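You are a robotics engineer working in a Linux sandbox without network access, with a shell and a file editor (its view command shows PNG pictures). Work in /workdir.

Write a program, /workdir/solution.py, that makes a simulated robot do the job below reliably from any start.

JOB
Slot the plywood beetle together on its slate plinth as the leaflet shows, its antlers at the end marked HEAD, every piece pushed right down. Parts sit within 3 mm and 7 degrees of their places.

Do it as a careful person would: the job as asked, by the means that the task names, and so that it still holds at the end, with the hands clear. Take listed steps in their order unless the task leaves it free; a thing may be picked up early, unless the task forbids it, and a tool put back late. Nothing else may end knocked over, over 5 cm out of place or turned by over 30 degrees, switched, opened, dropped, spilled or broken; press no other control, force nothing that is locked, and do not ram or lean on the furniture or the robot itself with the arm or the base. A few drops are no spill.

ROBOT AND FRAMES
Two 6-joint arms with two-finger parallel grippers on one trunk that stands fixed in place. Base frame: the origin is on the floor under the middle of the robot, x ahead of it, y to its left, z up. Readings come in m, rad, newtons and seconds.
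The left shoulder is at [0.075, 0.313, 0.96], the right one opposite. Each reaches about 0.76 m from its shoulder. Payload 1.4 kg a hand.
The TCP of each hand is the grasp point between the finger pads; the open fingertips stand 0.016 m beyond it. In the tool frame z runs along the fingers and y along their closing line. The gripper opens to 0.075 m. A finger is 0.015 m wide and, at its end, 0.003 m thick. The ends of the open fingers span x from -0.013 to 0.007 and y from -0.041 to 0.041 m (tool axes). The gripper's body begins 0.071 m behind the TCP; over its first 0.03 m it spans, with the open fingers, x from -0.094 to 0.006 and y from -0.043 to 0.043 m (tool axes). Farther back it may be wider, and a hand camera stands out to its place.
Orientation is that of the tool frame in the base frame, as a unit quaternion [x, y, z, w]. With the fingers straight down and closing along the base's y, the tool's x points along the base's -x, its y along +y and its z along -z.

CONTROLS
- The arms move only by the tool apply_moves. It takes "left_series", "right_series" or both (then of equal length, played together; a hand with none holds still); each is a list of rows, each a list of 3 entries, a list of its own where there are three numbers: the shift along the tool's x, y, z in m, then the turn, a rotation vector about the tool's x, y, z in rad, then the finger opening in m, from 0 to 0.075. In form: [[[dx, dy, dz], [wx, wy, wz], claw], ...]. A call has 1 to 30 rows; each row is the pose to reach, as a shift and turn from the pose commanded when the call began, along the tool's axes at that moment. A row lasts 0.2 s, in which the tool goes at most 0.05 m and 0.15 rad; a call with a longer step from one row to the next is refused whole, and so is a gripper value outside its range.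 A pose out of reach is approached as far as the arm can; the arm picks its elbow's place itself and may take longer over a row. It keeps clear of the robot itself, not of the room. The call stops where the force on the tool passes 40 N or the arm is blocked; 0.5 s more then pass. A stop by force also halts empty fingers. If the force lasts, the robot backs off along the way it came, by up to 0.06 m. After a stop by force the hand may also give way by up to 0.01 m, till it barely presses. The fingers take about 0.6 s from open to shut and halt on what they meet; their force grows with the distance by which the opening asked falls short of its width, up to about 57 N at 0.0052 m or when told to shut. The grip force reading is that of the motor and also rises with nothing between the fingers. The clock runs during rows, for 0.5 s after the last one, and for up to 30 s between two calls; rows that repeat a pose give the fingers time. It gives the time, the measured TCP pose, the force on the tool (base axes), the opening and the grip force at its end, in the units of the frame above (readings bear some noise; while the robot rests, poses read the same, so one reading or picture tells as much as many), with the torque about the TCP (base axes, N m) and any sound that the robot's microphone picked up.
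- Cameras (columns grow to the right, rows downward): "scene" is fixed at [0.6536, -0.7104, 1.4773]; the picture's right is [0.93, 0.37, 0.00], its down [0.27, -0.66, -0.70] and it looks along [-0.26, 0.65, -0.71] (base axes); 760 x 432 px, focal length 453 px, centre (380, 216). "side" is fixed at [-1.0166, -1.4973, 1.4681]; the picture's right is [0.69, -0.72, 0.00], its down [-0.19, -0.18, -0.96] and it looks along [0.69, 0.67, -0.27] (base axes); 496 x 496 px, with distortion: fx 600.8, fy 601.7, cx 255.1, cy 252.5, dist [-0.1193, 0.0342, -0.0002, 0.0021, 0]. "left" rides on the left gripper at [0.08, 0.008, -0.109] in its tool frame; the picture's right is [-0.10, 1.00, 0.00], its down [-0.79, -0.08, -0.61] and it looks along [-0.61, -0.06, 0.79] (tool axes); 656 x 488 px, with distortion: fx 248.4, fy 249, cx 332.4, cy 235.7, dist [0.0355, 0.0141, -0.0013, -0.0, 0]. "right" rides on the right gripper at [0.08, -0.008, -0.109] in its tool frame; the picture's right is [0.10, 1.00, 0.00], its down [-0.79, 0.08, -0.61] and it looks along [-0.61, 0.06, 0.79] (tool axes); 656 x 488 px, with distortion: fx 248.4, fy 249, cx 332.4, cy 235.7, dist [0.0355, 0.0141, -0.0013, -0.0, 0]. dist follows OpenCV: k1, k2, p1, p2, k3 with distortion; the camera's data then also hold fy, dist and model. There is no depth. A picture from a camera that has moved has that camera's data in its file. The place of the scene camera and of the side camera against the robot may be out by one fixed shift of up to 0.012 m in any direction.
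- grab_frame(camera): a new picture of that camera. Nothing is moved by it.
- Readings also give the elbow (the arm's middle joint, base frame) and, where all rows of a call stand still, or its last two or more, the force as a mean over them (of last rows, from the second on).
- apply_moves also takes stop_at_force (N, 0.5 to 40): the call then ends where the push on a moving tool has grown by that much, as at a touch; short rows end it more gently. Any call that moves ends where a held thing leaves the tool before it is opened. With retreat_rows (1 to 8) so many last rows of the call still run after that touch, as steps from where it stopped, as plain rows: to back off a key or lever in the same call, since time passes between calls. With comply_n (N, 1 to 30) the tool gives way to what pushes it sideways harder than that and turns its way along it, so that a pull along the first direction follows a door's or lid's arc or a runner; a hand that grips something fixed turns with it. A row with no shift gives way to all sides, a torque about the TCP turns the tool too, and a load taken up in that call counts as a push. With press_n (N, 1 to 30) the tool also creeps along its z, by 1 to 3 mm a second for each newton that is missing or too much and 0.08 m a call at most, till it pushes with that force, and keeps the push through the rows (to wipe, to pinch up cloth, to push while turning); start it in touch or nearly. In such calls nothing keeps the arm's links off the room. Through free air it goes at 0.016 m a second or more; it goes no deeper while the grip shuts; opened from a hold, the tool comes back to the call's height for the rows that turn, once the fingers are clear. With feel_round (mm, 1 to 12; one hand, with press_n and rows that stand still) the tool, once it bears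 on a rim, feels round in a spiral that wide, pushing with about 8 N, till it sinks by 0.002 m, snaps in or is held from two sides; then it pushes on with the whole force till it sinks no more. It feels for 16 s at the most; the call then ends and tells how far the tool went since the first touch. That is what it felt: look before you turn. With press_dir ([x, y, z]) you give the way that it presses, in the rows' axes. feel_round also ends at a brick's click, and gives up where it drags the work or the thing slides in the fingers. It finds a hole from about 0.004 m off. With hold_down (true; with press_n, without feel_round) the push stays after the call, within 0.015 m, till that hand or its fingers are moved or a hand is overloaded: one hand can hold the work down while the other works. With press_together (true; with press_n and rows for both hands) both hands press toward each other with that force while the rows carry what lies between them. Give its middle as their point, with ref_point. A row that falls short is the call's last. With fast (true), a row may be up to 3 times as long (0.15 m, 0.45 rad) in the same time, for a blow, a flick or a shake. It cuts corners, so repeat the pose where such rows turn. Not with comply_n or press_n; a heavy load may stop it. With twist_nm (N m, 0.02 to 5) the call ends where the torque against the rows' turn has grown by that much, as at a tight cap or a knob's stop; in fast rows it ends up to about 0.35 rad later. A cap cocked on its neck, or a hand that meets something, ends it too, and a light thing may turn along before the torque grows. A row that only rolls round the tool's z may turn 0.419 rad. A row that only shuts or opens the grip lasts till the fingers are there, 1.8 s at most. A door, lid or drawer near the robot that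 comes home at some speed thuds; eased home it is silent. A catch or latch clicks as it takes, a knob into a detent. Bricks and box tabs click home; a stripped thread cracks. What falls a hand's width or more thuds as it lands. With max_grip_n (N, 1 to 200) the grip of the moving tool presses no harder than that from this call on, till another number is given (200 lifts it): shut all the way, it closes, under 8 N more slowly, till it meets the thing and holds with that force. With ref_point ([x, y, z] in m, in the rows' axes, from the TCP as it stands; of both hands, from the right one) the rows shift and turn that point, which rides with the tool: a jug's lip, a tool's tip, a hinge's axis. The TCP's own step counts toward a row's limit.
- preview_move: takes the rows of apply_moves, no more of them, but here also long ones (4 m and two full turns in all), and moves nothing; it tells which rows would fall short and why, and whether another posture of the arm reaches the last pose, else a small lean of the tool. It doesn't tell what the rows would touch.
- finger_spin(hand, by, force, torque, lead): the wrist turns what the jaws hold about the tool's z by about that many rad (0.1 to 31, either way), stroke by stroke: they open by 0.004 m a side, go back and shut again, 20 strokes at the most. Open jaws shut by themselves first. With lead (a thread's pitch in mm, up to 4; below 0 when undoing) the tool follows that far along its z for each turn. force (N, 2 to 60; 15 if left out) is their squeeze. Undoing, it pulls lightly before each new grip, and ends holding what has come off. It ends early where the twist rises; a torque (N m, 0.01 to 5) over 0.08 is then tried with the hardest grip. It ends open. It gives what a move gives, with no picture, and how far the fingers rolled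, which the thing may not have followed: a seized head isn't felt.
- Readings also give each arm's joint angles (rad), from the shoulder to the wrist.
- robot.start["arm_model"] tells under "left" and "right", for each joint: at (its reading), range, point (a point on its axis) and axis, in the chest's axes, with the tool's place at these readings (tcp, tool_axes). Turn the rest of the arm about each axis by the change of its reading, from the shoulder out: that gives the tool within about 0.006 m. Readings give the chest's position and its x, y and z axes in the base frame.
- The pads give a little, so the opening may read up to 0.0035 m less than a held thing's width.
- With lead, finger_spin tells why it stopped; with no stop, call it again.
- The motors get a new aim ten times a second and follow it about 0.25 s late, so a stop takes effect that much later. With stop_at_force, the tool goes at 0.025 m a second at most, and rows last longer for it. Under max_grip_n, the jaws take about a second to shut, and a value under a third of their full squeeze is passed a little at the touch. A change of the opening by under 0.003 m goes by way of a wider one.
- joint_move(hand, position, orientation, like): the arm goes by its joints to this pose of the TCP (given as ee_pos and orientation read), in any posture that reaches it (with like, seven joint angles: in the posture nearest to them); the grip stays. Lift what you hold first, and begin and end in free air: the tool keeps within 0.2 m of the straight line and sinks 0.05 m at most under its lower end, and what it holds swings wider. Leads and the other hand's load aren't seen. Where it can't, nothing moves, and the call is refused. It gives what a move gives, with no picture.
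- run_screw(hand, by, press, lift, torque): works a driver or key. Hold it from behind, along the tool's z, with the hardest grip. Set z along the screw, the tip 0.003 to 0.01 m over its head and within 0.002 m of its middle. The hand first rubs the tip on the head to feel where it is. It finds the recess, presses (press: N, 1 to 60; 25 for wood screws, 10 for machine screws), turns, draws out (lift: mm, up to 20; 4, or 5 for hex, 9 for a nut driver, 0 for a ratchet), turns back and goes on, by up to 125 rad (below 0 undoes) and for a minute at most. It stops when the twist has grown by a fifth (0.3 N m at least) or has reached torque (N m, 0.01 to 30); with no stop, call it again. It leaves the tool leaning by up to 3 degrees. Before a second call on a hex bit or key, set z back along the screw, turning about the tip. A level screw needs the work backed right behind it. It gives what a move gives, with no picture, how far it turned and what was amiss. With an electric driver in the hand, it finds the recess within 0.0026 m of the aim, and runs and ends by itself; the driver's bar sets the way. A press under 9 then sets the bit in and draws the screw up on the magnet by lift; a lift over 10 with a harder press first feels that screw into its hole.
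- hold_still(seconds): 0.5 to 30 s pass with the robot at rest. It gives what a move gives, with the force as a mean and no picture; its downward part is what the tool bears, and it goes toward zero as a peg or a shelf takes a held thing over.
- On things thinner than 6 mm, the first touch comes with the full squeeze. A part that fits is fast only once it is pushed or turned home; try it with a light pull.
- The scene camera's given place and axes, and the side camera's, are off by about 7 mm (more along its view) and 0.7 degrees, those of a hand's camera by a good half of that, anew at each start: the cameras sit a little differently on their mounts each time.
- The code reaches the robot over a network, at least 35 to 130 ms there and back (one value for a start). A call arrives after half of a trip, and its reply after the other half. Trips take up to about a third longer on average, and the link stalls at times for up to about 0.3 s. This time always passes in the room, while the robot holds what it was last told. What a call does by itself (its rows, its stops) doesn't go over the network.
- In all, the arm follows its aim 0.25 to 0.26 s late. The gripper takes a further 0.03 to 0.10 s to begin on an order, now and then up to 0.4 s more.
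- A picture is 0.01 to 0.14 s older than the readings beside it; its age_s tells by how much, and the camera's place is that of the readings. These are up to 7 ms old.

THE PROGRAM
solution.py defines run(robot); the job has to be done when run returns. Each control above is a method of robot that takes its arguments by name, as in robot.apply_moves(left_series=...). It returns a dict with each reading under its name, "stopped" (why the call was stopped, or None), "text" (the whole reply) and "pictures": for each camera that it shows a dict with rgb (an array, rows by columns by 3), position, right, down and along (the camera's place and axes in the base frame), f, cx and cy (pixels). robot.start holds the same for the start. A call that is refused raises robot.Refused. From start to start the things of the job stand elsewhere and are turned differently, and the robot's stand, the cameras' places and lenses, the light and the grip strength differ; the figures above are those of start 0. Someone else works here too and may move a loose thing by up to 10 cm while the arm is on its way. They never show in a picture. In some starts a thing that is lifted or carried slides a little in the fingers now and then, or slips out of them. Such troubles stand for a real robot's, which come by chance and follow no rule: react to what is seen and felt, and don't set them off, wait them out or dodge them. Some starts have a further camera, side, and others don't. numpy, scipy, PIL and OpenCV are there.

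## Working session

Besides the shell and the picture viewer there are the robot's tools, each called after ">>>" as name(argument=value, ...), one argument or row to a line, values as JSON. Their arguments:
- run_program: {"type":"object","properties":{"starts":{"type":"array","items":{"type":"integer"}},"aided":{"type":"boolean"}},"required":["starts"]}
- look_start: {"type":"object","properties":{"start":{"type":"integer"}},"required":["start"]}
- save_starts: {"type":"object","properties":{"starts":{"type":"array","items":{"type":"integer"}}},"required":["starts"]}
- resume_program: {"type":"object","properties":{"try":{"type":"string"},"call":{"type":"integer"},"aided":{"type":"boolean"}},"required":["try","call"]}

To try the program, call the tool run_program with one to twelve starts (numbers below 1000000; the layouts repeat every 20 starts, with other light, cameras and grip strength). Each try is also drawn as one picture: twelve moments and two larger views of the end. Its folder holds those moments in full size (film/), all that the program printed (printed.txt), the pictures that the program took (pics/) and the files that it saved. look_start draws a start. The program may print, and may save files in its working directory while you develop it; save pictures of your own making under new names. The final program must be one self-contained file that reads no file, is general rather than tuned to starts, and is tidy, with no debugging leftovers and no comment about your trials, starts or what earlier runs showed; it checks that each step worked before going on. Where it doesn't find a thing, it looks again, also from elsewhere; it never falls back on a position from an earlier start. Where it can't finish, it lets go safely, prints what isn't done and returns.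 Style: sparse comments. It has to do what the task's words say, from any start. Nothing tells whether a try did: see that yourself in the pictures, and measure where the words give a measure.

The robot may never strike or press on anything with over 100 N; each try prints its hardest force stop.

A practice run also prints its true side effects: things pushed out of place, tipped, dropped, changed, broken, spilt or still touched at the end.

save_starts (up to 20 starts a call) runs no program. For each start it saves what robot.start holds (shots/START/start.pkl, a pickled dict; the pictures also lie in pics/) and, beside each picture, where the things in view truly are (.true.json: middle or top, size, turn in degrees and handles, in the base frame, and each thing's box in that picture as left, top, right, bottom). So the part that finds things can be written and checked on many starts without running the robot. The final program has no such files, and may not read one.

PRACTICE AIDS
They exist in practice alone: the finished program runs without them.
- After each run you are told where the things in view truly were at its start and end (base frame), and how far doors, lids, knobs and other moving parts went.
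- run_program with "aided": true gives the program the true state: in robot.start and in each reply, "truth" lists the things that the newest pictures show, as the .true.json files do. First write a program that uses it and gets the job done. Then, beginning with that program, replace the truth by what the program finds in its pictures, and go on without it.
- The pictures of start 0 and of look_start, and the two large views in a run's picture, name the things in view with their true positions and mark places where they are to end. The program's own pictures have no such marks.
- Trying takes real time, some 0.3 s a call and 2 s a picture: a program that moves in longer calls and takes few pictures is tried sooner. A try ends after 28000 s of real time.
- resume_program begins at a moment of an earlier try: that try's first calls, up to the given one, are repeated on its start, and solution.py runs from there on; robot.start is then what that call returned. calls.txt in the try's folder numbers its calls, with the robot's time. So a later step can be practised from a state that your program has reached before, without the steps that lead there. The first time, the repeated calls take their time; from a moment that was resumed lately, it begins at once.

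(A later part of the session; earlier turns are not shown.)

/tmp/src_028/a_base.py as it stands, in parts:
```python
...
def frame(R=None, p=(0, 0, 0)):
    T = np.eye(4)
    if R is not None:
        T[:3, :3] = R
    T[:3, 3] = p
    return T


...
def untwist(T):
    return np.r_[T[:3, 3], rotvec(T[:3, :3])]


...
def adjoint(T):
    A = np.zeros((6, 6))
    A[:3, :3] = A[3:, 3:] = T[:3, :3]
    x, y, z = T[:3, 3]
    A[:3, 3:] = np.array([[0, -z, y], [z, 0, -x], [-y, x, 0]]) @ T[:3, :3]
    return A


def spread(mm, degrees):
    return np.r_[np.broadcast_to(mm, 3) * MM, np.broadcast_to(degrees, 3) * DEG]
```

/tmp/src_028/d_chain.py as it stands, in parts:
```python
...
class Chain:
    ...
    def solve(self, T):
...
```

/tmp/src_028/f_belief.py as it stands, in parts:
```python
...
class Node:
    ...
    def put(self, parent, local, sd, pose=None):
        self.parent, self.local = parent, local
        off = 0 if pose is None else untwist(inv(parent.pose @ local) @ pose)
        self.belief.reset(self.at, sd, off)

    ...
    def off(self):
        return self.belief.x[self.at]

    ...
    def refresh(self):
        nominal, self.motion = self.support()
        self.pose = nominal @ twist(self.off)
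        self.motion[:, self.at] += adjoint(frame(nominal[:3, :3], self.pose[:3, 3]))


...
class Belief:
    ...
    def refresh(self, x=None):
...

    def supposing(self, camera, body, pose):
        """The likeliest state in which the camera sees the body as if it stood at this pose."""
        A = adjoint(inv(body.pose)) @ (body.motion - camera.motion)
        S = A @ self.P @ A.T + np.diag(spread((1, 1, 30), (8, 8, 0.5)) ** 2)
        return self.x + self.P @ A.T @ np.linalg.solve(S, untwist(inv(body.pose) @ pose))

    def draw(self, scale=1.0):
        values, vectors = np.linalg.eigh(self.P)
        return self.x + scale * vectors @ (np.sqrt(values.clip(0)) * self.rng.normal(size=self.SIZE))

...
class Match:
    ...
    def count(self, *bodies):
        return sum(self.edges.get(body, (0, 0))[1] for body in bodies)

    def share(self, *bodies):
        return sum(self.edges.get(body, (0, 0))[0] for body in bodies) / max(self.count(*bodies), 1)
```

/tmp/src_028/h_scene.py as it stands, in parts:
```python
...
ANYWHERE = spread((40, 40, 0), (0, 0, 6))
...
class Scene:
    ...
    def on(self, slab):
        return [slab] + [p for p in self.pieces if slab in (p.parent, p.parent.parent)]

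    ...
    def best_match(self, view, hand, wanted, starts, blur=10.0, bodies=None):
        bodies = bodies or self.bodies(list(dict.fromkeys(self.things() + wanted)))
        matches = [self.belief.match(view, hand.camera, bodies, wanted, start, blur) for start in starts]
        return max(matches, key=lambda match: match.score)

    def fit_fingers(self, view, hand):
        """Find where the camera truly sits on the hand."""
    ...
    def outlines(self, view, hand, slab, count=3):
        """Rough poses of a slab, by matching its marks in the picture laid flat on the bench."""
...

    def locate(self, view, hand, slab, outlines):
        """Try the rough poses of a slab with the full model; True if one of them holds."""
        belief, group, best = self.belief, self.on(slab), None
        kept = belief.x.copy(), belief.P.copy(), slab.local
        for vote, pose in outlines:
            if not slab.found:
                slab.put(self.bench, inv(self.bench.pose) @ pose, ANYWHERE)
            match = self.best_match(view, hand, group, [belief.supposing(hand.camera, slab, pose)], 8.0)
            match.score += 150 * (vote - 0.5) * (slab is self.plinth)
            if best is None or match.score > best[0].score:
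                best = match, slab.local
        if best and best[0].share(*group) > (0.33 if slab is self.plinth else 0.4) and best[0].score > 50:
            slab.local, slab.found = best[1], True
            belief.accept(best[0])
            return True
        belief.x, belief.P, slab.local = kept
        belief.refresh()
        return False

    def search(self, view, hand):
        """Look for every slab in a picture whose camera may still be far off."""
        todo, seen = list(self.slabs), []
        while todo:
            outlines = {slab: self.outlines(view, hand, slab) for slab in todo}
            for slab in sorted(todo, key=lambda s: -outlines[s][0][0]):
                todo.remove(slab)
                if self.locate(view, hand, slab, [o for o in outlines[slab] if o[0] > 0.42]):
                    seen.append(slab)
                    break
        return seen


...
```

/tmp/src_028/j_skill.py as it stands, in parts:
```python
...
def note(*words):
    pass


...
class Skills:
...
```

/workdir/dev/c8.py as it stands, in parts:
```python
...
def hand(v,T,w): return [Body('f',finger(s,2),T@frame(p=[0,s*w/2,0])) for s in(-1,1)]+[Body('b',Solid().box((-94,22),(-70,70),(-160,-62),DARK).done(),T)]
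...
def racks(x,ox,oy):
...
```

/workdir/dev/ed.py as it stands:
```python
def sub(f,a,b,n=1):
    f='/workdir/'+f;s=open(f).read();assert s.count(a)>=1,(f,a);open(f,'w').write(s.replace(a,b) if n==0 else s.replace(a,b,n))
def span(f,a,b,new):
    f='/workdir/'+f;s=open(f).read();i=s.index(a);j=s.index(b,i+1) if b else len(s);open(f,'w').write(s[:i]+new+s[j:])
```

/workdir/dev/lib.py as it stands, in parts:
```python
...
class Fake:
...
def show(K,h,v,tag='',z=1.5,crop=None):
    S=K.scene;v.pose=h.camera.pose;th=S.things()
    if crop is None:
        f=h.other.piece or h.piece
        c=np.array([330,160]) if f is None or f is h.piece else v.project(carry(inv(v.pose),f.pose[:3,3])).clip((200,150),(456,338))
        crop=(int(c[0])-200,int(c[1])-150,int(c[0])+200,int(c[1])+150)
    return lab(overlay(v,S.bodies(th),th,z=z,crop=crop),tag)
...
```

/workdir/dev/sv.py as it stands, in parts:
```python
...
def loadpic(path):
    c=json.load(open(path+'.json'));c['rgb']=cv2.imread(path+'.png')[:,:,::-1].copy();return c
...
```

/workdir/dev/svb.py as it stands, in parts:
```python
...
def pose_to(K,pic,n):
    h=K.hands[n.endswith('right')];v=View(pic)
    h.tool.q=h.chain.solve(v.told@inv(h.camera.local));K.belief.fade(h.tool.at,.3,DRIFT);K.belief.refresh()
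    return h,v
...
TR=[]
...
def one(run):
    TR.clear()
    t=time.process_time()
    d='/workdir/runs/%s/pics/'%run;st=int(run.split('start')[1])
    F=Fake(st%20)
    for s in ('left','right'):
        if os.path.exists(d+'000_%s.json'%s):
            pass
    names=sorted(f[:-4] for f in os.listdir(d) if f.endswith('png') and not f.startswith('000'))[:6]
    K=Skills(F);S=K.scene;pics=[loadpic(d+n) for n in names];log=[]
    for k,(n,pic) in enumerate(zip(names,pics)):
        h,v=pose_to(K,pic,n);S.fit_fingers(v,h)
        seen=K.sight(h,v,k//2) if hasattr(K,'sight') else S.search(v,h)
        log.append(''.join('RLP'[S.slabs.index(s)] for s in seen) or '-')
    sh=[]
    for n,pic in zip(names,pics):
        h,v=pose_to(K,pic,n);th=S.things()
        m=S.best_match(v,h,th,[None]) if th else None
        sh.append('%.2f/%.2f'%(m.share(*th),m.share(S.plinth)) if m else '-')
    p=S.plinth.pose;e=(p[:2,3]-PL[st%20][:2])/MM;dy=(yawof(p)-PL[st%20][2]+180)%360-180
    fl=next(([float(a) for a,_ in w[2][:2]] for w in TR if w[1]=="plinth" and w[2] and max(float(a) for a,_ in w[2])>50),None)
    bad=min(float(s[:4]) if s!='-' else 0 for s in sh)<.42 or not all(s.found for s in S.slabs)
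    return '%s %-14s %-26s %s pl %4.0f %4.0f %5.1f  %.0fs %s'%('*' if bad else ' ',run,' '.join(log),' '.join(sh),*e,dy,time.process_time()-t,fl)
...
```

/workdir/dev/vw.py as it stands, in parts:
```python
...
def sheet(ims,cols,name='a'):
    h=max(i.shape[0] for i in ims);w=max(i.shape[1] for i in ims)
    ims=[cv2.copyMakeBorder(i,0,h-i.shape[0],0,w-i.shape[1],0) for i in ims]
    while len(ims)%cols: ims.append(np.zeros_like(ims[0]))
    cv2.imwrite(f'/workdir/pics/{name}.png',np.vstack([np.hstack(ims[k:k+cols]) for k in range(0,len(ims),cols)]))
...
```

```bash
cd /workdir/dev; sed -i "s#f='/workdir/'+f;#f='/workdir/'+('src/' if f[1]=='_' else '')+f;#" ed.py; python _e.py && timeout 570 python svb.py 028 027 2>&1 | tee /tmp/svb_new.txt
```

```text
  027_start220   LRP RLP LP R LP RP         0.56/0.49 0.62/0.57 0.57/0.50 0.62/0.59 0.58/0.53 0.62/0.72 pl   -8    2   0.1  30s [106.0, 43.0]
  027_start221   LP RLP LP R LP LRP         0.58/0.67 0.60/0.60 0.59/0.60 0.56/0.42 0.58/0.52 0.57/0.64 pl  -12   10   1.0  24s [152.0, 94.0]
  027_start222   LP RLP L R RLP P           0.59/0.61 0.62/0.64 0.60/0.29 0.61/0.42 0.56/0.40 0.56/0.51 pl    4    3   0.6  30s [154.0, 95.0]
  027_start225   LP RLP L R LP P            0.58/0.61 0.56/0.52 0.58/0.20 0.55/0.31 0.61/0.67 0.51/0.46 pl  -16    8   1.3  29s [134.0, 73.0]
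  027_start229   RLP RP L R RLP RP          0.57/0.55 0.55/0.45 0.56/0.15 0.56/0.02 0.55/0.50 0.54/0.49 pl   -5   -2  -0.1  24s [120.0, 62.0]
  027_start230   LRP RP L R RLP RP          0.60/0.49 0.57/0.50 0.61/0.42 0.58/0.50 0.59/0.58 0.58/0.64 pl   -6   -5  -0.8  24s [102.0, 32.0]
  027_start232   LP RLP L R LP RP           0.59/0.58 0.65/0.71 0.57/0.42 0.63/0.58 0.58/0.57 0.61/0.56 pl   -0   -4  -0.2  27s [124.0, 59.0]
  027_start239   RLP RLP LP R LRP RP        0.54/0.52 0.64/0.67 0.56/0.49 0.63/0.57 0.54/0.48 0.62/0.68 pl  -13    5   0.1  23s [97.0, 41.0]
  028_start243   LR RP L R RP RP            0.57/0.22 0.55/0.52 0.61/0.00 0.55/0.00 0.55/0.44 0.52/0.47 pl    2  -12  -2.6  21s [64.0, 19.0]
  028_start244   L R L R RP RLP             0.57/0.40 0.60/0.44 0.61/0.00 0.61/0.00 0.50/0.36 0.55/0.49 pl    4   -5  -0.7  20s [62.0, -13.0]
  028_start246   LR R L - RP RP             0.56/0.36 0.59/0.56 0.61/0.00 0.57/0.00 0.47/0.41 0.53/0.52 pl    0    4   0.1  18s [80.0, 7.0]
  028_start247   RLP RLP L R L RP           0.52/0.50 0.62/0.59 0.52/0.30 0.63/0.43 0.45/0.25 0.62/0.64 pl  -14   -1  -0.9  23s [107.0, 45.0]
  028_start248   LP RLP L R LP RP           0.57/0.60 0.54/0.56 0.61/0.21 0.53/0.22 0.59/0.43 0.48/0.50 pl   -1   -8  -1.4  24s [150.0, 87.0]
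  028_start251   LRP RLP L R LRP RP         0.60/0.47 0.59/0.49 0.60/0.22 0.60/0.00 0.58/0.58 0.53/0.59 pl    1    2   1.0  21s [89.0, 23.0]
  028_start253   LP RP L R R R              0.58/0.41 0.56/0.53 0.58/0.19 0.55/0.38 0.49/0.26 0.52/0.42 pl  -14    5  -0.4  24s [88.0, 29.0]
  028_start254   LRP RLP L R RP RLP         0.57/0.41 0.60/0.56 0.62/0.00 0.59/0.00 0.46/0.36 0.54/0.54 pl   -1    2   0.0  22s [84.0, -35.0]
* 028_start255   LP RP L - LP -             0.55/0.52 0.47/0.57 0.68/0.00 0.18/0.42 0.45/0.48 0.34/0.42 pl   23    8   2.5  21s [63.0, 7.0]
  028_start256   LP RLP L R LP RLP          0.56/0.50 0.58/0.44 0.60/0.38 0.57/0.17 0.58/0.52 0.53/0.54 pl   -7    9   1.6  22s [78.0, 10.0]
  028_start257   LP RLP L R LP RLP          0.52/0.52 0.59/0.65 0.56/0.40 0.59/0.46 0.54/0.53 0.54/0.58 pl   -4    5   0.9  21s [127.0, 60.0]
  028_start258   LP RLP L R LRP RLP         0.60/0.44 0.60/0.51 0.65/0.14 0.60/0.00 0.57/0.48 0.52/0.49 pl    1    3  -0.1  18s [73.0, 11.0]
```

```bash
cd /workdir/dev; cat > _t.py <<'EOF'
from svb import *
run='028_start255';d='/workdir/runs/%s/pics/'%run;st=int(run.split('start')[1])
names=sorted(f[:-4] for f in os.listdir(d) if f.endswith('png') and not f.startswith('000'))[:6]
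K=Skills(Fake(st%20));S=K.scene;ims=[]
for k,n in enumerate(names[:2]):
    h,v=pose_to(K,loadpic(d+n),n);S.fit_fingers(v,h)
    if k==1:
        slab=S.racks[0];group=S.on(slab)
        for vote,pose in S.outlines(v,h,slab)[:2]:
            slab.put(S.bench,inv(S.bench.pose)@pose,ANYWHERE)
            x0=K.belief.supposing(h.camera,slab,pose)
            for i in range(12):
                x=K.belief.x.copy()
                if i:
                    K.belief.refresh(K.belief.draw());xs=K.belief.supposing(h.camera,slab,pose);K.belief.refresh(x)
                else: xs=x0
                m=S.best_match(v,h,group,[xs],8.)
                print('%.2f'%vote,'%.0f %.2f %d'%(m.score,m.share(*group),m.count(*group)),m.x[h.tool.errors][:6]/MM,m.x[S.bench.at][2]/MM)
    TR.clear();S.search(v,h);print(TR)
    ims.append(show(K,h,v,n,z=1.4,crop=(0,0,656,300)))
sheet(ims,2)
EOF
python _t.py
```

```text
[('trials', 'rack', []), ('trials', 'rack', [('-39', '0.22'), ('248', '0.66'), ('-61', '0.16'), ('81', '0.43'), ('-25', '0.27'), ('-86', '0.19')]), ('trials', 'rack', [('-148', '0.07'), ('-158', '0.07'), ('-123', '0.08'), ('-140', '0.08')]), ('trials', 'plinth', [('63', '0.40'), ('7', '0.36'), ('13', '0.34'), ('18', '0.44')])]
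0.54 -216 0.10 1192 [ -0.52  -5.89  -5.7  -63.17   1.08  16.07] 9.237297742445007
0.54 -225 0.10 1172 [ -1.52  -7.03  -6.49 -50.13  25.37  40.86] 7.0180657421980035
0.54 -232 0.11 1157 [  -1.79   -7.07  -10.34 -208.53  -21.64   25.37] 24.601921874103766
0.54 -172 0.14 1147 [ -1.87  -9.39  -7.12 -21.69  41.61  53.32] 3.12648238403745
0.54 -218 0.11 1158 [  -3.19  -14.57  -13.78 -133.96   46.82   90.74] 13.06675863691792
0.54 -137 0.14 889 [  2.1  -22.18 -18.84  -7.02 -24.09 -34.49] -7.203541407455389
0.54 37 0.33 919 [-0.81 -0.14 -0.26 35.37 22.75  8.51] 0.06055982603984499
0.54 33 0.32 935 [-0.85 -0.74 -0.83 30.35 25.35 10.22] 0.3269645207407126
0.54 -267 0.11 1234 [   0.02   14.21    2.95 -231.35  -62.96    3.97] 35.5134512803908
0.54 -260 0.11 1219 [  -0.62    3.83   -4.04 -247.12  -40.63   10.88] 33.25804211371527
0.54 -148 0.16 1056 [ -0.35  -7.32  -2.08 124.77  24.05   2.7 ] -12.112347253825574
0.54 -232 0.10 1209 [ -2.05  -8.5   -7.03 -28.94  58.92  68.49] 4.011850619604857
0.54 -161 0.15 1158 [   0.04   -8.16   -9.65 -136.83   11.16   25.73] 15.895434224203283
0.54 -190 0.12 1145 [  2.5   -3.72  -4.05 -32.41  -4.24 -22.79] 6.248597370811455
0.54 89 0.36 1193 [-0.6  -3.34 -1.38  8.48 18.17 18.83] 3.185957487521574
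0.54 53 0.35 1012 [ 0.48 -2.87 -2.78 15.69 24.13 13.11] 0.8618230381055572
0.54 302 0.59 1010 [-0.86 -2.51 -2.61  2.88 20.99 13.96] 2.6570808114560536
0.54 99 0.41 981 [-0.85 -4.39 -4.   11.23 29.15 24.29] 0.612433771648174
0.54 -74 0.24 1036 [ -0.3    3.33   7.33 143.74  26.64   1.76] -7.99691306957297
0.54 -190 0.15 1228 [  -0.41  -10.61  -12.47 -174.25   26.94   71.46] 18.726309646424603
0.54 -223 0.10 1208 [  5.25   0.84   0.92  -2.69 -45.68 -76.38] 5.981730304172246
0.54 37 0.33 1126 [-0.57 -1.5   1.1  52.99 25.18 15.7 ] -0.7950230810020277
0.54 92 0.36 1171 [-0.62 -3.24 -1.35  6.33 17.66 18.98] 3.474048356968607
0.54 -97 0.21 1200 [-2.71 -2.64  0.88 65.89 32.11 22.85] -2.485707504877318
[('trials', 'rack', [('-216', '0.10'), ('-161', '0.15'), ('-74', '0.24'), ('28', '0.32'), ('71', '0.39'), ('86', '0.43')]), ('trials', 'rack', [('0', '0.00'), ('-82', '0.04'), ('-79', '0.07'), ('0', '0.00'), ('0', '0.00'), ('0', '0.00')]), ('trials', 'rack', [('-227', '0.05'), ('-836', '0.05'), ('-238', '0.04'), ('-837', '0.06'), ('-316', '0.06'), ('-327', '0.03')]), ('trials', 'plinth', [('91', '0.47'), ('-178', '0.12'), ('-218', '0.18'), ('-38', '0.05'), ('-70', '0.10'), ('-157', '0.09')])]
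```

View /workdir/pics/a.png

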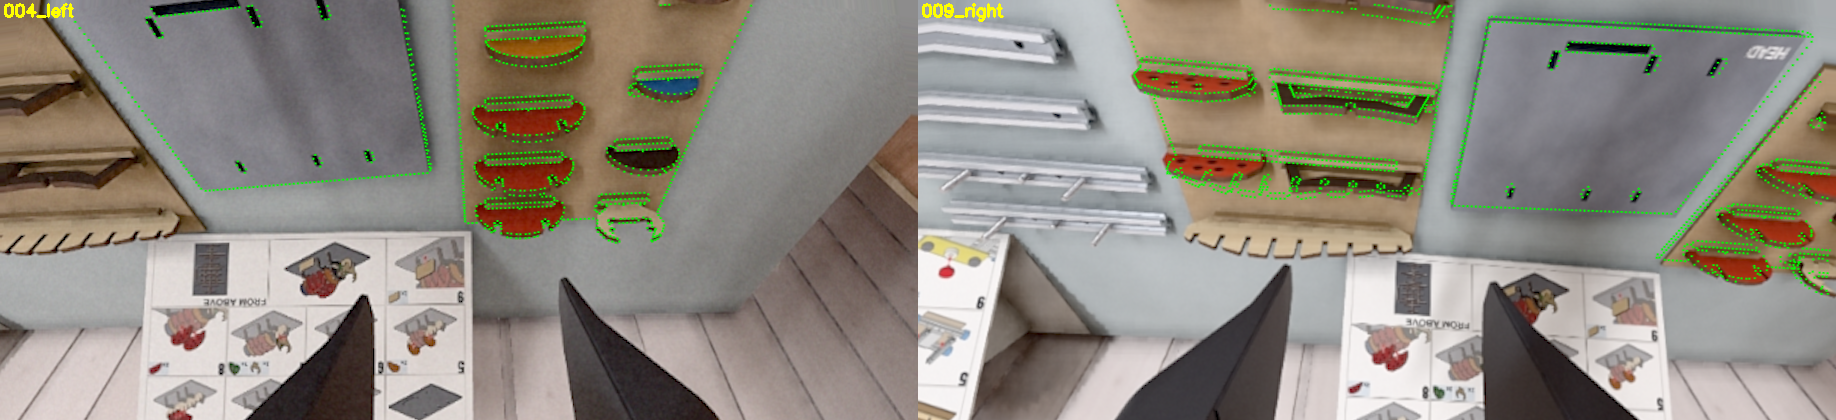

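```bash
cd /workdir; tail -12 runs/028_start256/log.txt | cut -c1-260; tail -25 runs/028_start256/calls.txt | cut -c1-200; cat runs/028_start256/printed.txt | tail; grep -h "LOOK.*observe.*held" runs/02[1-8]*/log.txt | grep " observe " | awk '{print}' | python3 -c "
import sys,re
import numpy as np
v=[]
for l in sys.stdin:
    m=re.search(r'held \S+ \[([^\]]*)\]',l)
    v.append([float(x) for x in m.group(1).split()])
v=np.array(v);d=np.hypot(v[:,0],v[:,2])
print(len(v),np.histogram(d,[0,2,4,6,8,10,13,16,20,30])[0])
print(v[d>9].round(1))
"
```

```text
2050 grasp miss [-0.   0.9 -0.5] [-0.5  0.9  0.   0.   0.   0. ]
2052 in [0.1 0.7 0.2] [1.2 0.2 2.6]
2055 width 0.0052
2072 !! apply_moves 397 heard: thud stopped in row 20 (left hand): the held thing left the tool; the commanded pose is now the measured one
2072 !! slipped large rib
2076 watch 3.0 [-0.4 -1.3  1.8  0.3  0.  -0.4]
2088 refit large rib -0.2 0.07 [ 7.8 -0.1 -0.  40.8 -0.1  1. ]
2088 LOOK 68 l seek 0.61/1234 large rib 0.05/102
2095 watch 3.7 [ 1.1 -0.8  1.   0.5 -0.3  0.5]
2113 refit large rib 6.4 0.05 [-23.5  -0.1   0.    7.9   0.3  -0.4]
2113 LOOK 69 r seek 0.55/680 large rib 0.07/67
2113 END Stopped: the large rib is not to be found. Not done: large rib, large rib, middle rib, middle rib, neck shield, tail rib, antlers, head piece, wing case, wing case, name plate.
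387 797.8 s hold_still
388 797.9 s grab_frame
389 803.3 s apply_moves
390 804.4 s hold_still
391 804.5 s grab_frame
392 807.6 s apply_moves
393 808.8 s apply_moves
394 810.9 s apply_moves
395 812.3 s apply_moves
396 816.6 s apply_moves
397 821.2 s apply_moves
398 822.6 s apply_moves
399 823.9 s apply_moves
400 825.1 s joint_move
401 830.3 s apply_moves
402 831.4 s hold_still
403 831.6 s grab_frame
404 838.5 s apply_moves
405 839.6 s joint_move
406 846.3 s apply_moves
407 847.9 s apply_moves
408 849.0 s hold_still
409 849.1 s grab_frame
410 857.3 s apply_moves
411 858.9 s apply_moves
Stopped: the large rib is not to be found. Not done: large rib, large rib, middle rib, middle rib, neck shield, tail rib, antlers, head piece, wing case, wing case, name plate.
1046 [881  96  46   7   4   7   1   3   1]
[[ 4.500e+00 -0.000e+00 -1.810e+01  5.000e-01 -1.170e+01 -1.000e-01]
 [ 3.200e+00  1.000e-01 -1.880e+01 -2.800e+00 -6.400e+00 -8.000e-01]
 [ 8.100e+00 -0.000e+00 -6.700e+00  5.000e-01  6.920e+01  4.000e-01]
 [-7.500e+00  1.000e-01 -1.770e+01  1.800e+00  1.826e+02  3.000e-01]
 [-1.600e+00 -0.000e+00 -1.140e+01  3.900e+00  1.302e+02 -3.800e+00]
 [-2.900e+00  2.000e-01 -1.160e+01  3.700e+00  1.279e+02 -5.900e+00]
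 [-1.300e+00 -0.000e+00 -1.010e+01  3.000e+00 -1.700e+00  3.200e+00]
 [-8.000e-01  3.000e-01 -1.040e+01  1.080e+01 -4.100e+00  3.300e+00]
 [ 2.090e+01 -1.000e-01 -0.000e+00 -3.800e+00 -7.500e+00  2.000e+00]
 [-1.020e+01 -0.000e+00  0.000e+00  2.000e-01  2.000e+00  1.000e-01]
 [-1.030e+01  1.000e-01 -3.000e-01 -1.400e+00  1.800e+00  4.200e+00]
 [-9.500e+00 -1.000e-01  3.000e-01  8.000e-01  7.200e+00 -1.500e+00]
 [-9.000e+00 -3.000e-01  2.000e-01 -7.000e-01 -2.100e+00  1.100e+01]
 [ 1.700e+00  1.000e-01  1.410e+01  1.600e+00  2.220e+01 -4.000e-01]]
```

```bash
cd /workdir/dev; cat > _e.py <<'EOF'
from ed import *
span('h_scene.py','    def locate(','    def search(','''    def aligned(self, view, hand, slab, poses, origin=None):
        """The best match of a slab and its pieces, starting from these rough poses."""
        starts = [self.belief.supposing(hand.camera, slab, pose, origin) for pose in poses]
        return self.best_match(view, hand, self.on(slab), starts, 8.0)

    def locate(self, view, hand, slab):
        """The best of the rough poses of a slab, tried with the full model; None if it does not hold."""
        group, trials, rack = self.on(slab), [], slab in self.racks
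        for vote, pose in self.outlines(view, hand, slab):
            if vote < 0.42:
                continue
            if not slab.found:
                slab.put(self.bench, inv(self.bench.pose) @ pose, ANYWHERE)
            match = self.aligned(view, hand, slab, [pose])
            if rack and match.score > 0 and match.share(*group) < 0.5:
                # The grooves repeat, so a poor match may be one groove off.
                poses = [slab.pose_in(match.x) @ frame(p=X * step) for step in np.arange(-5, 6) * 0.014]
                match = max(match, self.aligned(view, hand, slab, poses, match.x), key=lambda m: m.score)
            trials.append((match.score + (0 if rack else 150 * (vote - 0.5)), match, slab, slab.local))
        note("trials", slab.name, [("%.0f" % t[0], "%.2f" % t[1].share(*group)) for t in trials])
        best = max(trials, key=lambda trial: trial[0], default=None)
        return best if best and best[0] > 50 and best[1].share(*group) > (0.46 if rack else 0.33) else None

''')
sub('f_belief.py','''    def supposing(self, camera, body, pose):
        """The likeliest state in which the camera sees the body as if it stood at this pose."""
        A = adjoint(inv(body.pose)) @ (body.motion - camera.motion)
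        S = A @ self.P @ A.T + np.diag(spread((1, 1, 30), (8, 8, 0.5)) ** 2)
        return self.x + self.P @ A.T @ np.linalg.solve(S, untwist(inv(body.pose) @ pose))
''','''    def supposing(self, camera, body, step, origin=None):
        """The likeliest state in which the camera sees the body as if it had moved by this step."""
        A = adjoint(inv(body.pose)) @ (body.motion - camera.motion)
        S = A @ self.P @ A.T + np.diag(spread((1, 1, 30), (8, 8, 0.5)) ** 2)
        return (self.x if origin is None else origin) + self.P @ A.T @ np.linalg.solve(S, step)
''')
span('h_scene.py','    def aligned(','    def locate(','''    def aligned(self, view, hand, slab, steps, origin=None):
        """The best match of a slab and its pieces, starting with the slab moved by one of these steps."""
        starts = [self.belief.supposing(hand.camera, slab, step, origin) for step in steps]
        return self.best_match(view, hand, self.on(slab), starts, 8.0)

''')
sub('h_scene.py','self.aligned(view, hand, slab, [pose])','self.aligned(view, hand, slab, [untwist(inv(slab.pose) @ pose)])')
sub('h_scene.py','''                poses = [slab.pose_in(match.x) @ frame(p=X * step) for step in np.arange(-5, 6) * 0.014]
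                match = max(match, self.aligned(view, hand, slab, poses, match.x), key=lambda m: m.score)
''','''                steps = [spread((x, 0, 0), 0) for x in range(-70, 71, 14)]
                match = max(match, self.aligned(view, hand, slab, steps, match.x), key=lambda m: m.score)
''')
EOF
python _e.py; nohup python svb.py 028 027 024 023 022 021 020 019 > /tmp/svb_new.txt 2>&1 &
sleep 420; cat /tmp/svb_new.txt
```

```text
  020_start103   LR RP L R RP RP            0.52/0.21 0.52/0.48 0.57/0.00 0.53/0.00 0.45/0.36 0.46/0.46 pl    1  -13  -2.1  32s [79.0, 9.0]
  020_start104   LR R L R RP RLP            0.58/0.40 0.54/0.41 0.62/0.00 0.56/0.00 0.52/0.37 0.49/0.47 pl    5   -5  -0.9  21s [67.0, 6.0]
  020_start80    LP RP LP R LP RP           0.59/0.64 0.59/0.54 0.60/0.56 0.57/0.47 0.61/0.61 0.59/0.70 pl   -7    2   0.2  20s [136.0, 79.0]
  020_start87    LRP RP L R LR RP           0.54/0.48 0.62/0.58 0.55/0.29 0.61/0.36 0.48/0.27 0.60/0.58 pl  -14   -5  -0.6  22s [104.0, 33.0]
  020_start88    LP RLP L R LRP RP          0.61/0.62 0.59/0.58 0.61/0.24 0.57/0.21 0.59/0.46 0.53/0.53 pl   -2  -13  -1.9  24s [144.0, 83.0]
  020_start92    LP RLP L R LRP RP          0.57/0.59 0.64/0.72 0.56/0.40 0.64/0.56 0.57/0.54 0.60/0.54 pl    0   -3  -0.1  25s [121.0, 52.0]
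  021_start100   LP RLP LP R LRP RP         0.58/0.50 0.58/0.53 0.61/0.57 0.59/0.59 0.59/0.60 0.58/0.68 pl   -5   -1   0.0  23s [110.0, 55.0]
  021_start107   RLP RLP L R L RP           0.53/0.46 0.61/0.55 0.51/0.25 0.62/0.44 0.45/0.26 0.60/0.60 pl  -14    0  -0.4  24s [99.0, 32.0]
  021_start116   LP RLP L R LP RLP          0.58/0.49 0.59/0.44 0.62/0.44 0.57/0.18 0.60/0.51 0.54/0.54 pl   -9    5   1.4  23s [90.0, 30.0]
  021_start121   LP RLP L R LP P            0.55/0.57 0.59/0.58 0.55/0.48 0.56/0.47 0.54/0.39 0.54/0.63 pl  -12    9   1.2  34s [119.0, 67.0]
  021_start132   LP RLP L R RLP P           0.63/0.61 0.59/0.66 0.61/0.41 0.60/0.52 0.61/0.58 0.53/0.51 pl   -0    1  -0.1  32s [135.0, 73.0]
  021_start139   RLP RLP LP R LRP RP        0.58/0.55 0.55/0.55 0.59/0.57 0.55/0.50 0.59/0.53 0.53/0.56 pl  -13    7   0.3  26s [109.0, 60.0]
  022_start120   LP RLP LP R LRP RP         0.60/0.53 0.63/0.60 0.61/0.54 0.62/0.59 0.60/0.57 0.63/0.73 pl   -6    3  -0.0  24s [116.0, 55.0]
  022_start140   LRP RLP L R LRP RP         0.56/0.58 0.57/0.52 0.57/0.50 0.56/0.51 0.57/0.57 0.56/0.64 pl   -6    5   0.3  31s [128.0, 68.0]
  022_start141   LP RLP LP RP LP LRP        0.59/0.64 0.62/0.60 0.63/0.61 0.59/0.59 0.60/0.48 0.59/0.68 pl  -12    8   1.0  33s [132.0, 79.0]
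  022_start152   LP RLP L R LRP RP          0.60/0.59 0.63/0.69 0.58/0.40 0.62/0.60 0.59/0.57 0.58/0.54 pl   -1    3   0.1  28s [125.0, 64.0]
  022_start161   LP RLP LP R LP P           0.62/0.69 0.53/0.53 0.61/0.58 0.50/0.33 0.60/0.50 0.50/0.53 pl  -12    7   0.9  27s [155.0, 97.0]
  022_start172   LP RP L R LP RP            0.56/0.58 0.58/0.64 0.53/0.35 0.57/0.49 0.55/0.51 0.53/0.48 pl    0    2  -0.1  29s [124.0, 55.0]
  023_start180   LRP RLP L R LRP RLP        0.58/0.53 0.60/0.57 0.60/0.47 0.59/0.57 0.58/0.50 0.60/0.69 pl   -6   -2  -0.2  27s [108.0, 52.0]
  023_start181   LP RLP LP R LP LRP         0.56/0.59 0.60/0.60 0.57/0.56 0.57/0.41 0.56/0.48 0.58/0.66 pl  -11   10   1.0  27s [112.0, 68.0]
  023_start192   LP RP L R RLP RP           0.61/0.60 0.62/0.70 0.59/0.41 0.61/0.55 0.60/0.57 0.57/0.55 pl    0   -2  -0.4  31s [129.0, 54.0]
  023_start199   RLP RLP LP R LP RP         0.54/0.54 0.61/0.65 0.56/0.50 0.60/0.49 0.53/0.49 0.58/0.66 pl  -14    9   0.7  28s [93.0, 46.0]
  024_start200   LRP RLP LP R LRP RP        0.60/0.56 0.59/0.54 0.63/0.58 0.60/0.57 0.62/0.60 0.60/0.69 pl   -5   -0  -0.2  27s [124.0, 66.0]
  024_start201   LP RLP L R L LRP           0.51/0.54 0.60/0.58 0.52/0.46 0.56/0.42 0.52/0.38 0.57/0.62 pl  -15    9   1.1  27s [83.0, 49.0]
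  024_start205   LP RLP L - LP RLP          0.54/0.58 0.61/0.55 0.52/0.21 0.59/0.36 0.55/0.57 0.54/0.48 pl  -15   13   1.1  33s [116.0, 52.0]
  024_start207   LP RP L R L RP             0.51/0.49 0.57/0.51 0.49/0.25 0.59/0.36 0.45/0.27 0.57/0.56 pl  -14   -3  -0.8  36s [104.0, 38.0]
  024_start208   LP RLP L R LP RP           0.60/0.61 0.55/0.56 0.61/0.24 0.52/0.13 0.58/0.47 0.47/0.45 pl   -4   -9  -1.8  42s [139.0, 82.0]
  024_start216   LP RLP L - LP RP           0.60/0.57 0.56/0.42 0.63/0.47 0.56/0.18 0.62/0.59 0.52/0.55 pl   -7    7   1.6  31s [90.0, 33.0]
```

```bash
cd /workdir/dev; sleep 200; tail -n +29 /tmp/svb_new.txt; cat toy.py | head -80
```

```text
  024_start217   LP RLP L R LP RLP          0.57/0.56 0.61/0.61 0.59/0.46 0.60/0.48 0.59/0.55 0.53/0.56 pl   -6    2   0.7  37s [131.0, 61.0]
  024_start219   RLP RP LP R LRP RP         0.57/0.53 0.60/0.63 0.60/0.56 0.59/0.54 0.59/0.55 0.57/0.63 pl  -16   10   0.5  35s [98.0, 40.0]
  027_start220   LRP RLP LP R LP RP         0.56/0.49 0.62/0.57 0.57/0.50 0.62/0.59 0.58/0.53 0.62/0.72 pl   -8    2   0.1  31s [106.0, 43.0]
  027_start221   LP RLP LP R LP RLP         0.58/0.67 0.60/0.60 0.59/0.60 0.56/0.42 0.58/0.52 0.56/0.64 pl  -13    7   0.7  34s [152.0, 94.0]
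  027_start222   LP RLP L R RLP RP          0.59/0.60 0.62/0.64 0.60/0.29 0.61/0.42 0.56/0.40 0.55/0.51 pl    4    3   0.6  32s [154.0, 95.0]
  027_start225   LP RLP L R LP P            0.58/0.62 0.56/0.52 0.58/0.21 0.55/0.31 0.61/0.67 0.51/0.46 pl  -16    8   1.4  31s [135.0, 73.0]
  027_start229   RLP RP L R RP RP           0.57/0.55 0.54/0.45 0.56/0.15 0.56/0.04 0.55/0.50 0.54/0.49 pl   -5   -2  -0.2  28s [122.0, 61.0]
  027_start230   LRP RP L R RLP RP          0.60/0.48 0.57/0.50 0.61/0.42 0.58/0.50 0.59/0.57 0.58/0.64 pl   -6   -4  -0.7  28s [99.0, 32.0]
  027_start232   LP RP L R LRP RP           0.59/0.58 0.65/0.71 0.57/0.42 0.63/0.58 0.58/0.57 0.61/0.56 pl   -1   -4  -0.3  30s [124.0, 59.0]
  027_start239   RLP RLP LP R LP RP         0.54/0.53 0.64/0.67 0.56/0.49 0.63/0.57 0.53/0.48 0.62/0.68 pl  -13    5   0.1  29s [97.0, 41.0]
  028_start243   LR RP L R RP RP            0.57/0.22 0.55/0.52 0.61/0.00 0.55/0.00 0.55/0.44 0.52/0.47 pl    2  -12  -2.6  30s [64.0, 19.0]
  028_start244   L R L R RP RLP             0.57/0.40 0.60/0.44 0.61/0.00 0.61/0.00 0.50/0.36 0.55/0.49 pl    4   -5  -0.7  21s [62.0, -13.0]
  028_start246   LR R L - RP RP             0.56/0.36 0.59/0.56 0.61/0.00 0.57/0.00 0.47/0.41 0.53/0.52 pl    0    4   0.1  24s [81.0, 8.0]
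  028_start247   RLP RLP L R L RP           0.52/0.50 0.62/0.59 0.52/0.32 0.62/0.43 0.45/0.25 0.62/0.64 pl  -13   -3  -1.0  32s [107.0, 45.0]
  028_start248   LP RLP L R LP RP           0.57/0.60 0.54/0.56 0.61/0.21 0.53/0.22 0.59/0.43 0.48/0.50 pl   -1   -8  -1.4  27s [150.0, 87.0]
  028_start251   LRP RLP L R LRP RP         0.60/0.47 0.59/0.49 0.60/0.22 0.60/0.00 0.58/0.58 0.54/0.62 pl    0    1   0.8  31s [89.0, 21.0]
  028_start253   LP RP L R RL R             0.59/0.42 0.56/0.55 0.58/0.18 0.55/0.37 0.49/0.26 0.52/0.43 pl  -10    3  -0.7  24s [89.0, 30.0]
  028_start254   LRP RLP L R RP RLP         0.57/0.41 0.60/0.56 0.62/0.00 0.59/0.00 0.46/0.36 0.54/0.54 pl   -1    2   0.0  25s [84.0, -35.0]
  028_start255   LP RLP L R LRP RP          0.61/0.53 0.64/0.67 0.67/0.00 0.57/0.32 0.59/0.48 0.54/0.50 pl   -0   -9  -0.9  24s [80.0, 11.0]
from lib import *
class Toy:
    class Refused(Exception): pass
    def __init__(s,st,events=None):
        s.start=Fake(st).start;s.S=ideal(st);s.cmd={h.side:h.chain.pose(h.q) for h in s.S.hands};s.w={k:.075 for k in s.cmd};s.n=0;s.events=events or (lambda s:None);s.rng=np.random.default_rng(0)
        s.H={h.side:h for h in s.S.hands}
    def reply(s,stopped=None):
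        r=dict(stopped=stopped,text='')
        for k,h in s.H.items():
            T=h.chain.pose(h.q);r.update({k+'_ee_pos':T[:3,3].tolist(),k+'_orientation':Rotation.from_matrix(T[:3,:3]).as_quat().tolist(),k+'_width':s.w[k],k+'_ft_force':[0,0,0],k+'_joint angles':[0]*7})
            for pair in (h.fingers,h.masks):
                for f,sg in zip(pair,(-1,1)): f.local=frame(p=sg*s.w[k]/2*Y)
        return r
    def floor(s,p):
        loc=inv(s.S.plinth.pose)@p.pose
        for name,seat in sum(STEPS,[]):
            if name==p.name and np.linalg.norm((loc-seat)[:2,3])<.013: return (s.S.plinth.pose@seat)[2,3]
        z=ground(s.S,p.pose[None,:3,3])[0]
        return z if z==z else .746
    def goto(s,h,T):
        q=h.chain.solve(T)
        if h.chain.slack(q)<0 or q[2]<0.01: note('TOY out of reach',q)
        q0=h.q;f=s.floor(h.piece) if h.piece else 0;z0=h.piece.pose[2,3] if h.piece else 0
        h.tool.q=h.q.clip(q-FRICTION,q+FRICTION);h.tool.lean=np.tanh((q-h.q)/(.5*FRICTION));s.S.belief.refresh()
        if h.piece:
            z=h.piece.pose[2,3]
            if f>.76 and z0<f+.009 and z<f+.009:
                h.tool.q=h.chain.solve(lifted(h.chain.pose(q0),z-z0));s.S.belief.refresh();z=h.piece.pose[2,3]
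            if z<f or (z0<f+.001 and (h.chain.pose(q)[2,3]<h.chain.pose(q0)[2,3])):
                h.tool.q=q0+(h.q-q0)*np.clip((z0-f)/max(z0-z,1e-6),0,1)*(z0>f+.001);s.S.belief.refresh()
    def apply_moves(s,max_grip_n=None,**a):
        (k,rows),=a.items();k=k[:-7];h=s.H[k];o=s.cmd[k];last=o;assert 1<=len(rows)<=30
        for d,w,c in rows:
            T=o@twist(np.r_[d,w]);st=untwist(inv(last)@T);assert np.linalg.norm(st[:3])<.05 and np.linalg.norm(st[3:])<.15 and 0<=c<=.075;last=T
            s.goto(h,T)
            if c<.005 and not h.piece and s.w[k]>.005:
                for p in s.S.pieces:
                    if p.kind.distance(carry(inv(p.pose)@h.pose,[[0,0,.01]]))[0]<.006:
                        G=grasps(p.name)[0];Skills.take_up(None,h,p,G[np.abs(G-inv(p.pose)@h.pose)[:,:3].__mul__([1,1,1,30]).sum((1,2)).argmin()]);break
            if c>.008 and h.piece:
                p=h.piece;h.piece=None
                if p.parent is h.tool:
                    T2=frame(turn(Z*yawof(p.pose)*DEG),[*p.pose[:2,3],s.floor(p)]);L=inv(s.S.plinth.pose)@T2;L=min([L+0]*0+[w for n,se in sum(STEPS,[]) if n==p.name for w in (se,se@spin(2,np.pi)) if np.abs(w-L)[:3].__mul__([1,1,1,30]).max()<.45] or [L],key=lambda w:np.abs(w-L).sum());p.put(s.S.plinth,L,IN_GROOVE);p.place='seated'
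            s.w[k]=max(c,h.piece.pinch.width-.0005 if h.piece else 0)
        s.cmd[k]=last;s.n+=1;s.events(s);return s.reply()
    def joint_move(s,hand,position,orientation,like):
        s.cmd[hand]=frame(Rotation.from_quat(orientation).as_matrix(),position);s.goto(s.H[hand],s.cmd[hand]);return s.reply()
    def hold_still(s,seconds): return s.reply()
    def grab_frame(s,camera):
        h=s.H[camera];T=h.chain.pose(h.q)@h.camera.local;p=dict(s.start['pictures'][camera],position=T[:3,3],right=T[:3,0],down=T[:3,1],along=T[:3,2],dist=[0]*5);p['fy']=p['f']
        v=View(p);v.pose=h.camera.pose;B=s.S.slabs+s.S.pieces+[b for x in s.S.hands for b in x.fingers+[x.palm]]+[s.S.bench]
        big=copy(v);big.f,big.c,big.w,big.h=2*v.f,2*v.c+.5,2*v.w,2*v.h
        ids,_,col,_=big.render(B);im=cv2.resize(np.nan_to_num(col,nan=200)[ids].astype(np.float32),(v.w,v.h),interpolation=cv2.INTER_AREA)
        p['rgb']=(cv2.GaussianBlur(im,(0,0),.6)+s.rng.normal(size=im.shape)*2).clip(0,255).astype(np.uint8)
        return dict(pictures={camera:p},text='',stopped=None)
if __name__=='__main__':
    os.makedirs('/tmp/toy'+sys.argv[1],exist_ok=True);os.chdir('/tmp/toy'+sys.argv[1])
    run(Counted(Toy(int(sys.argv[1]))))
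```

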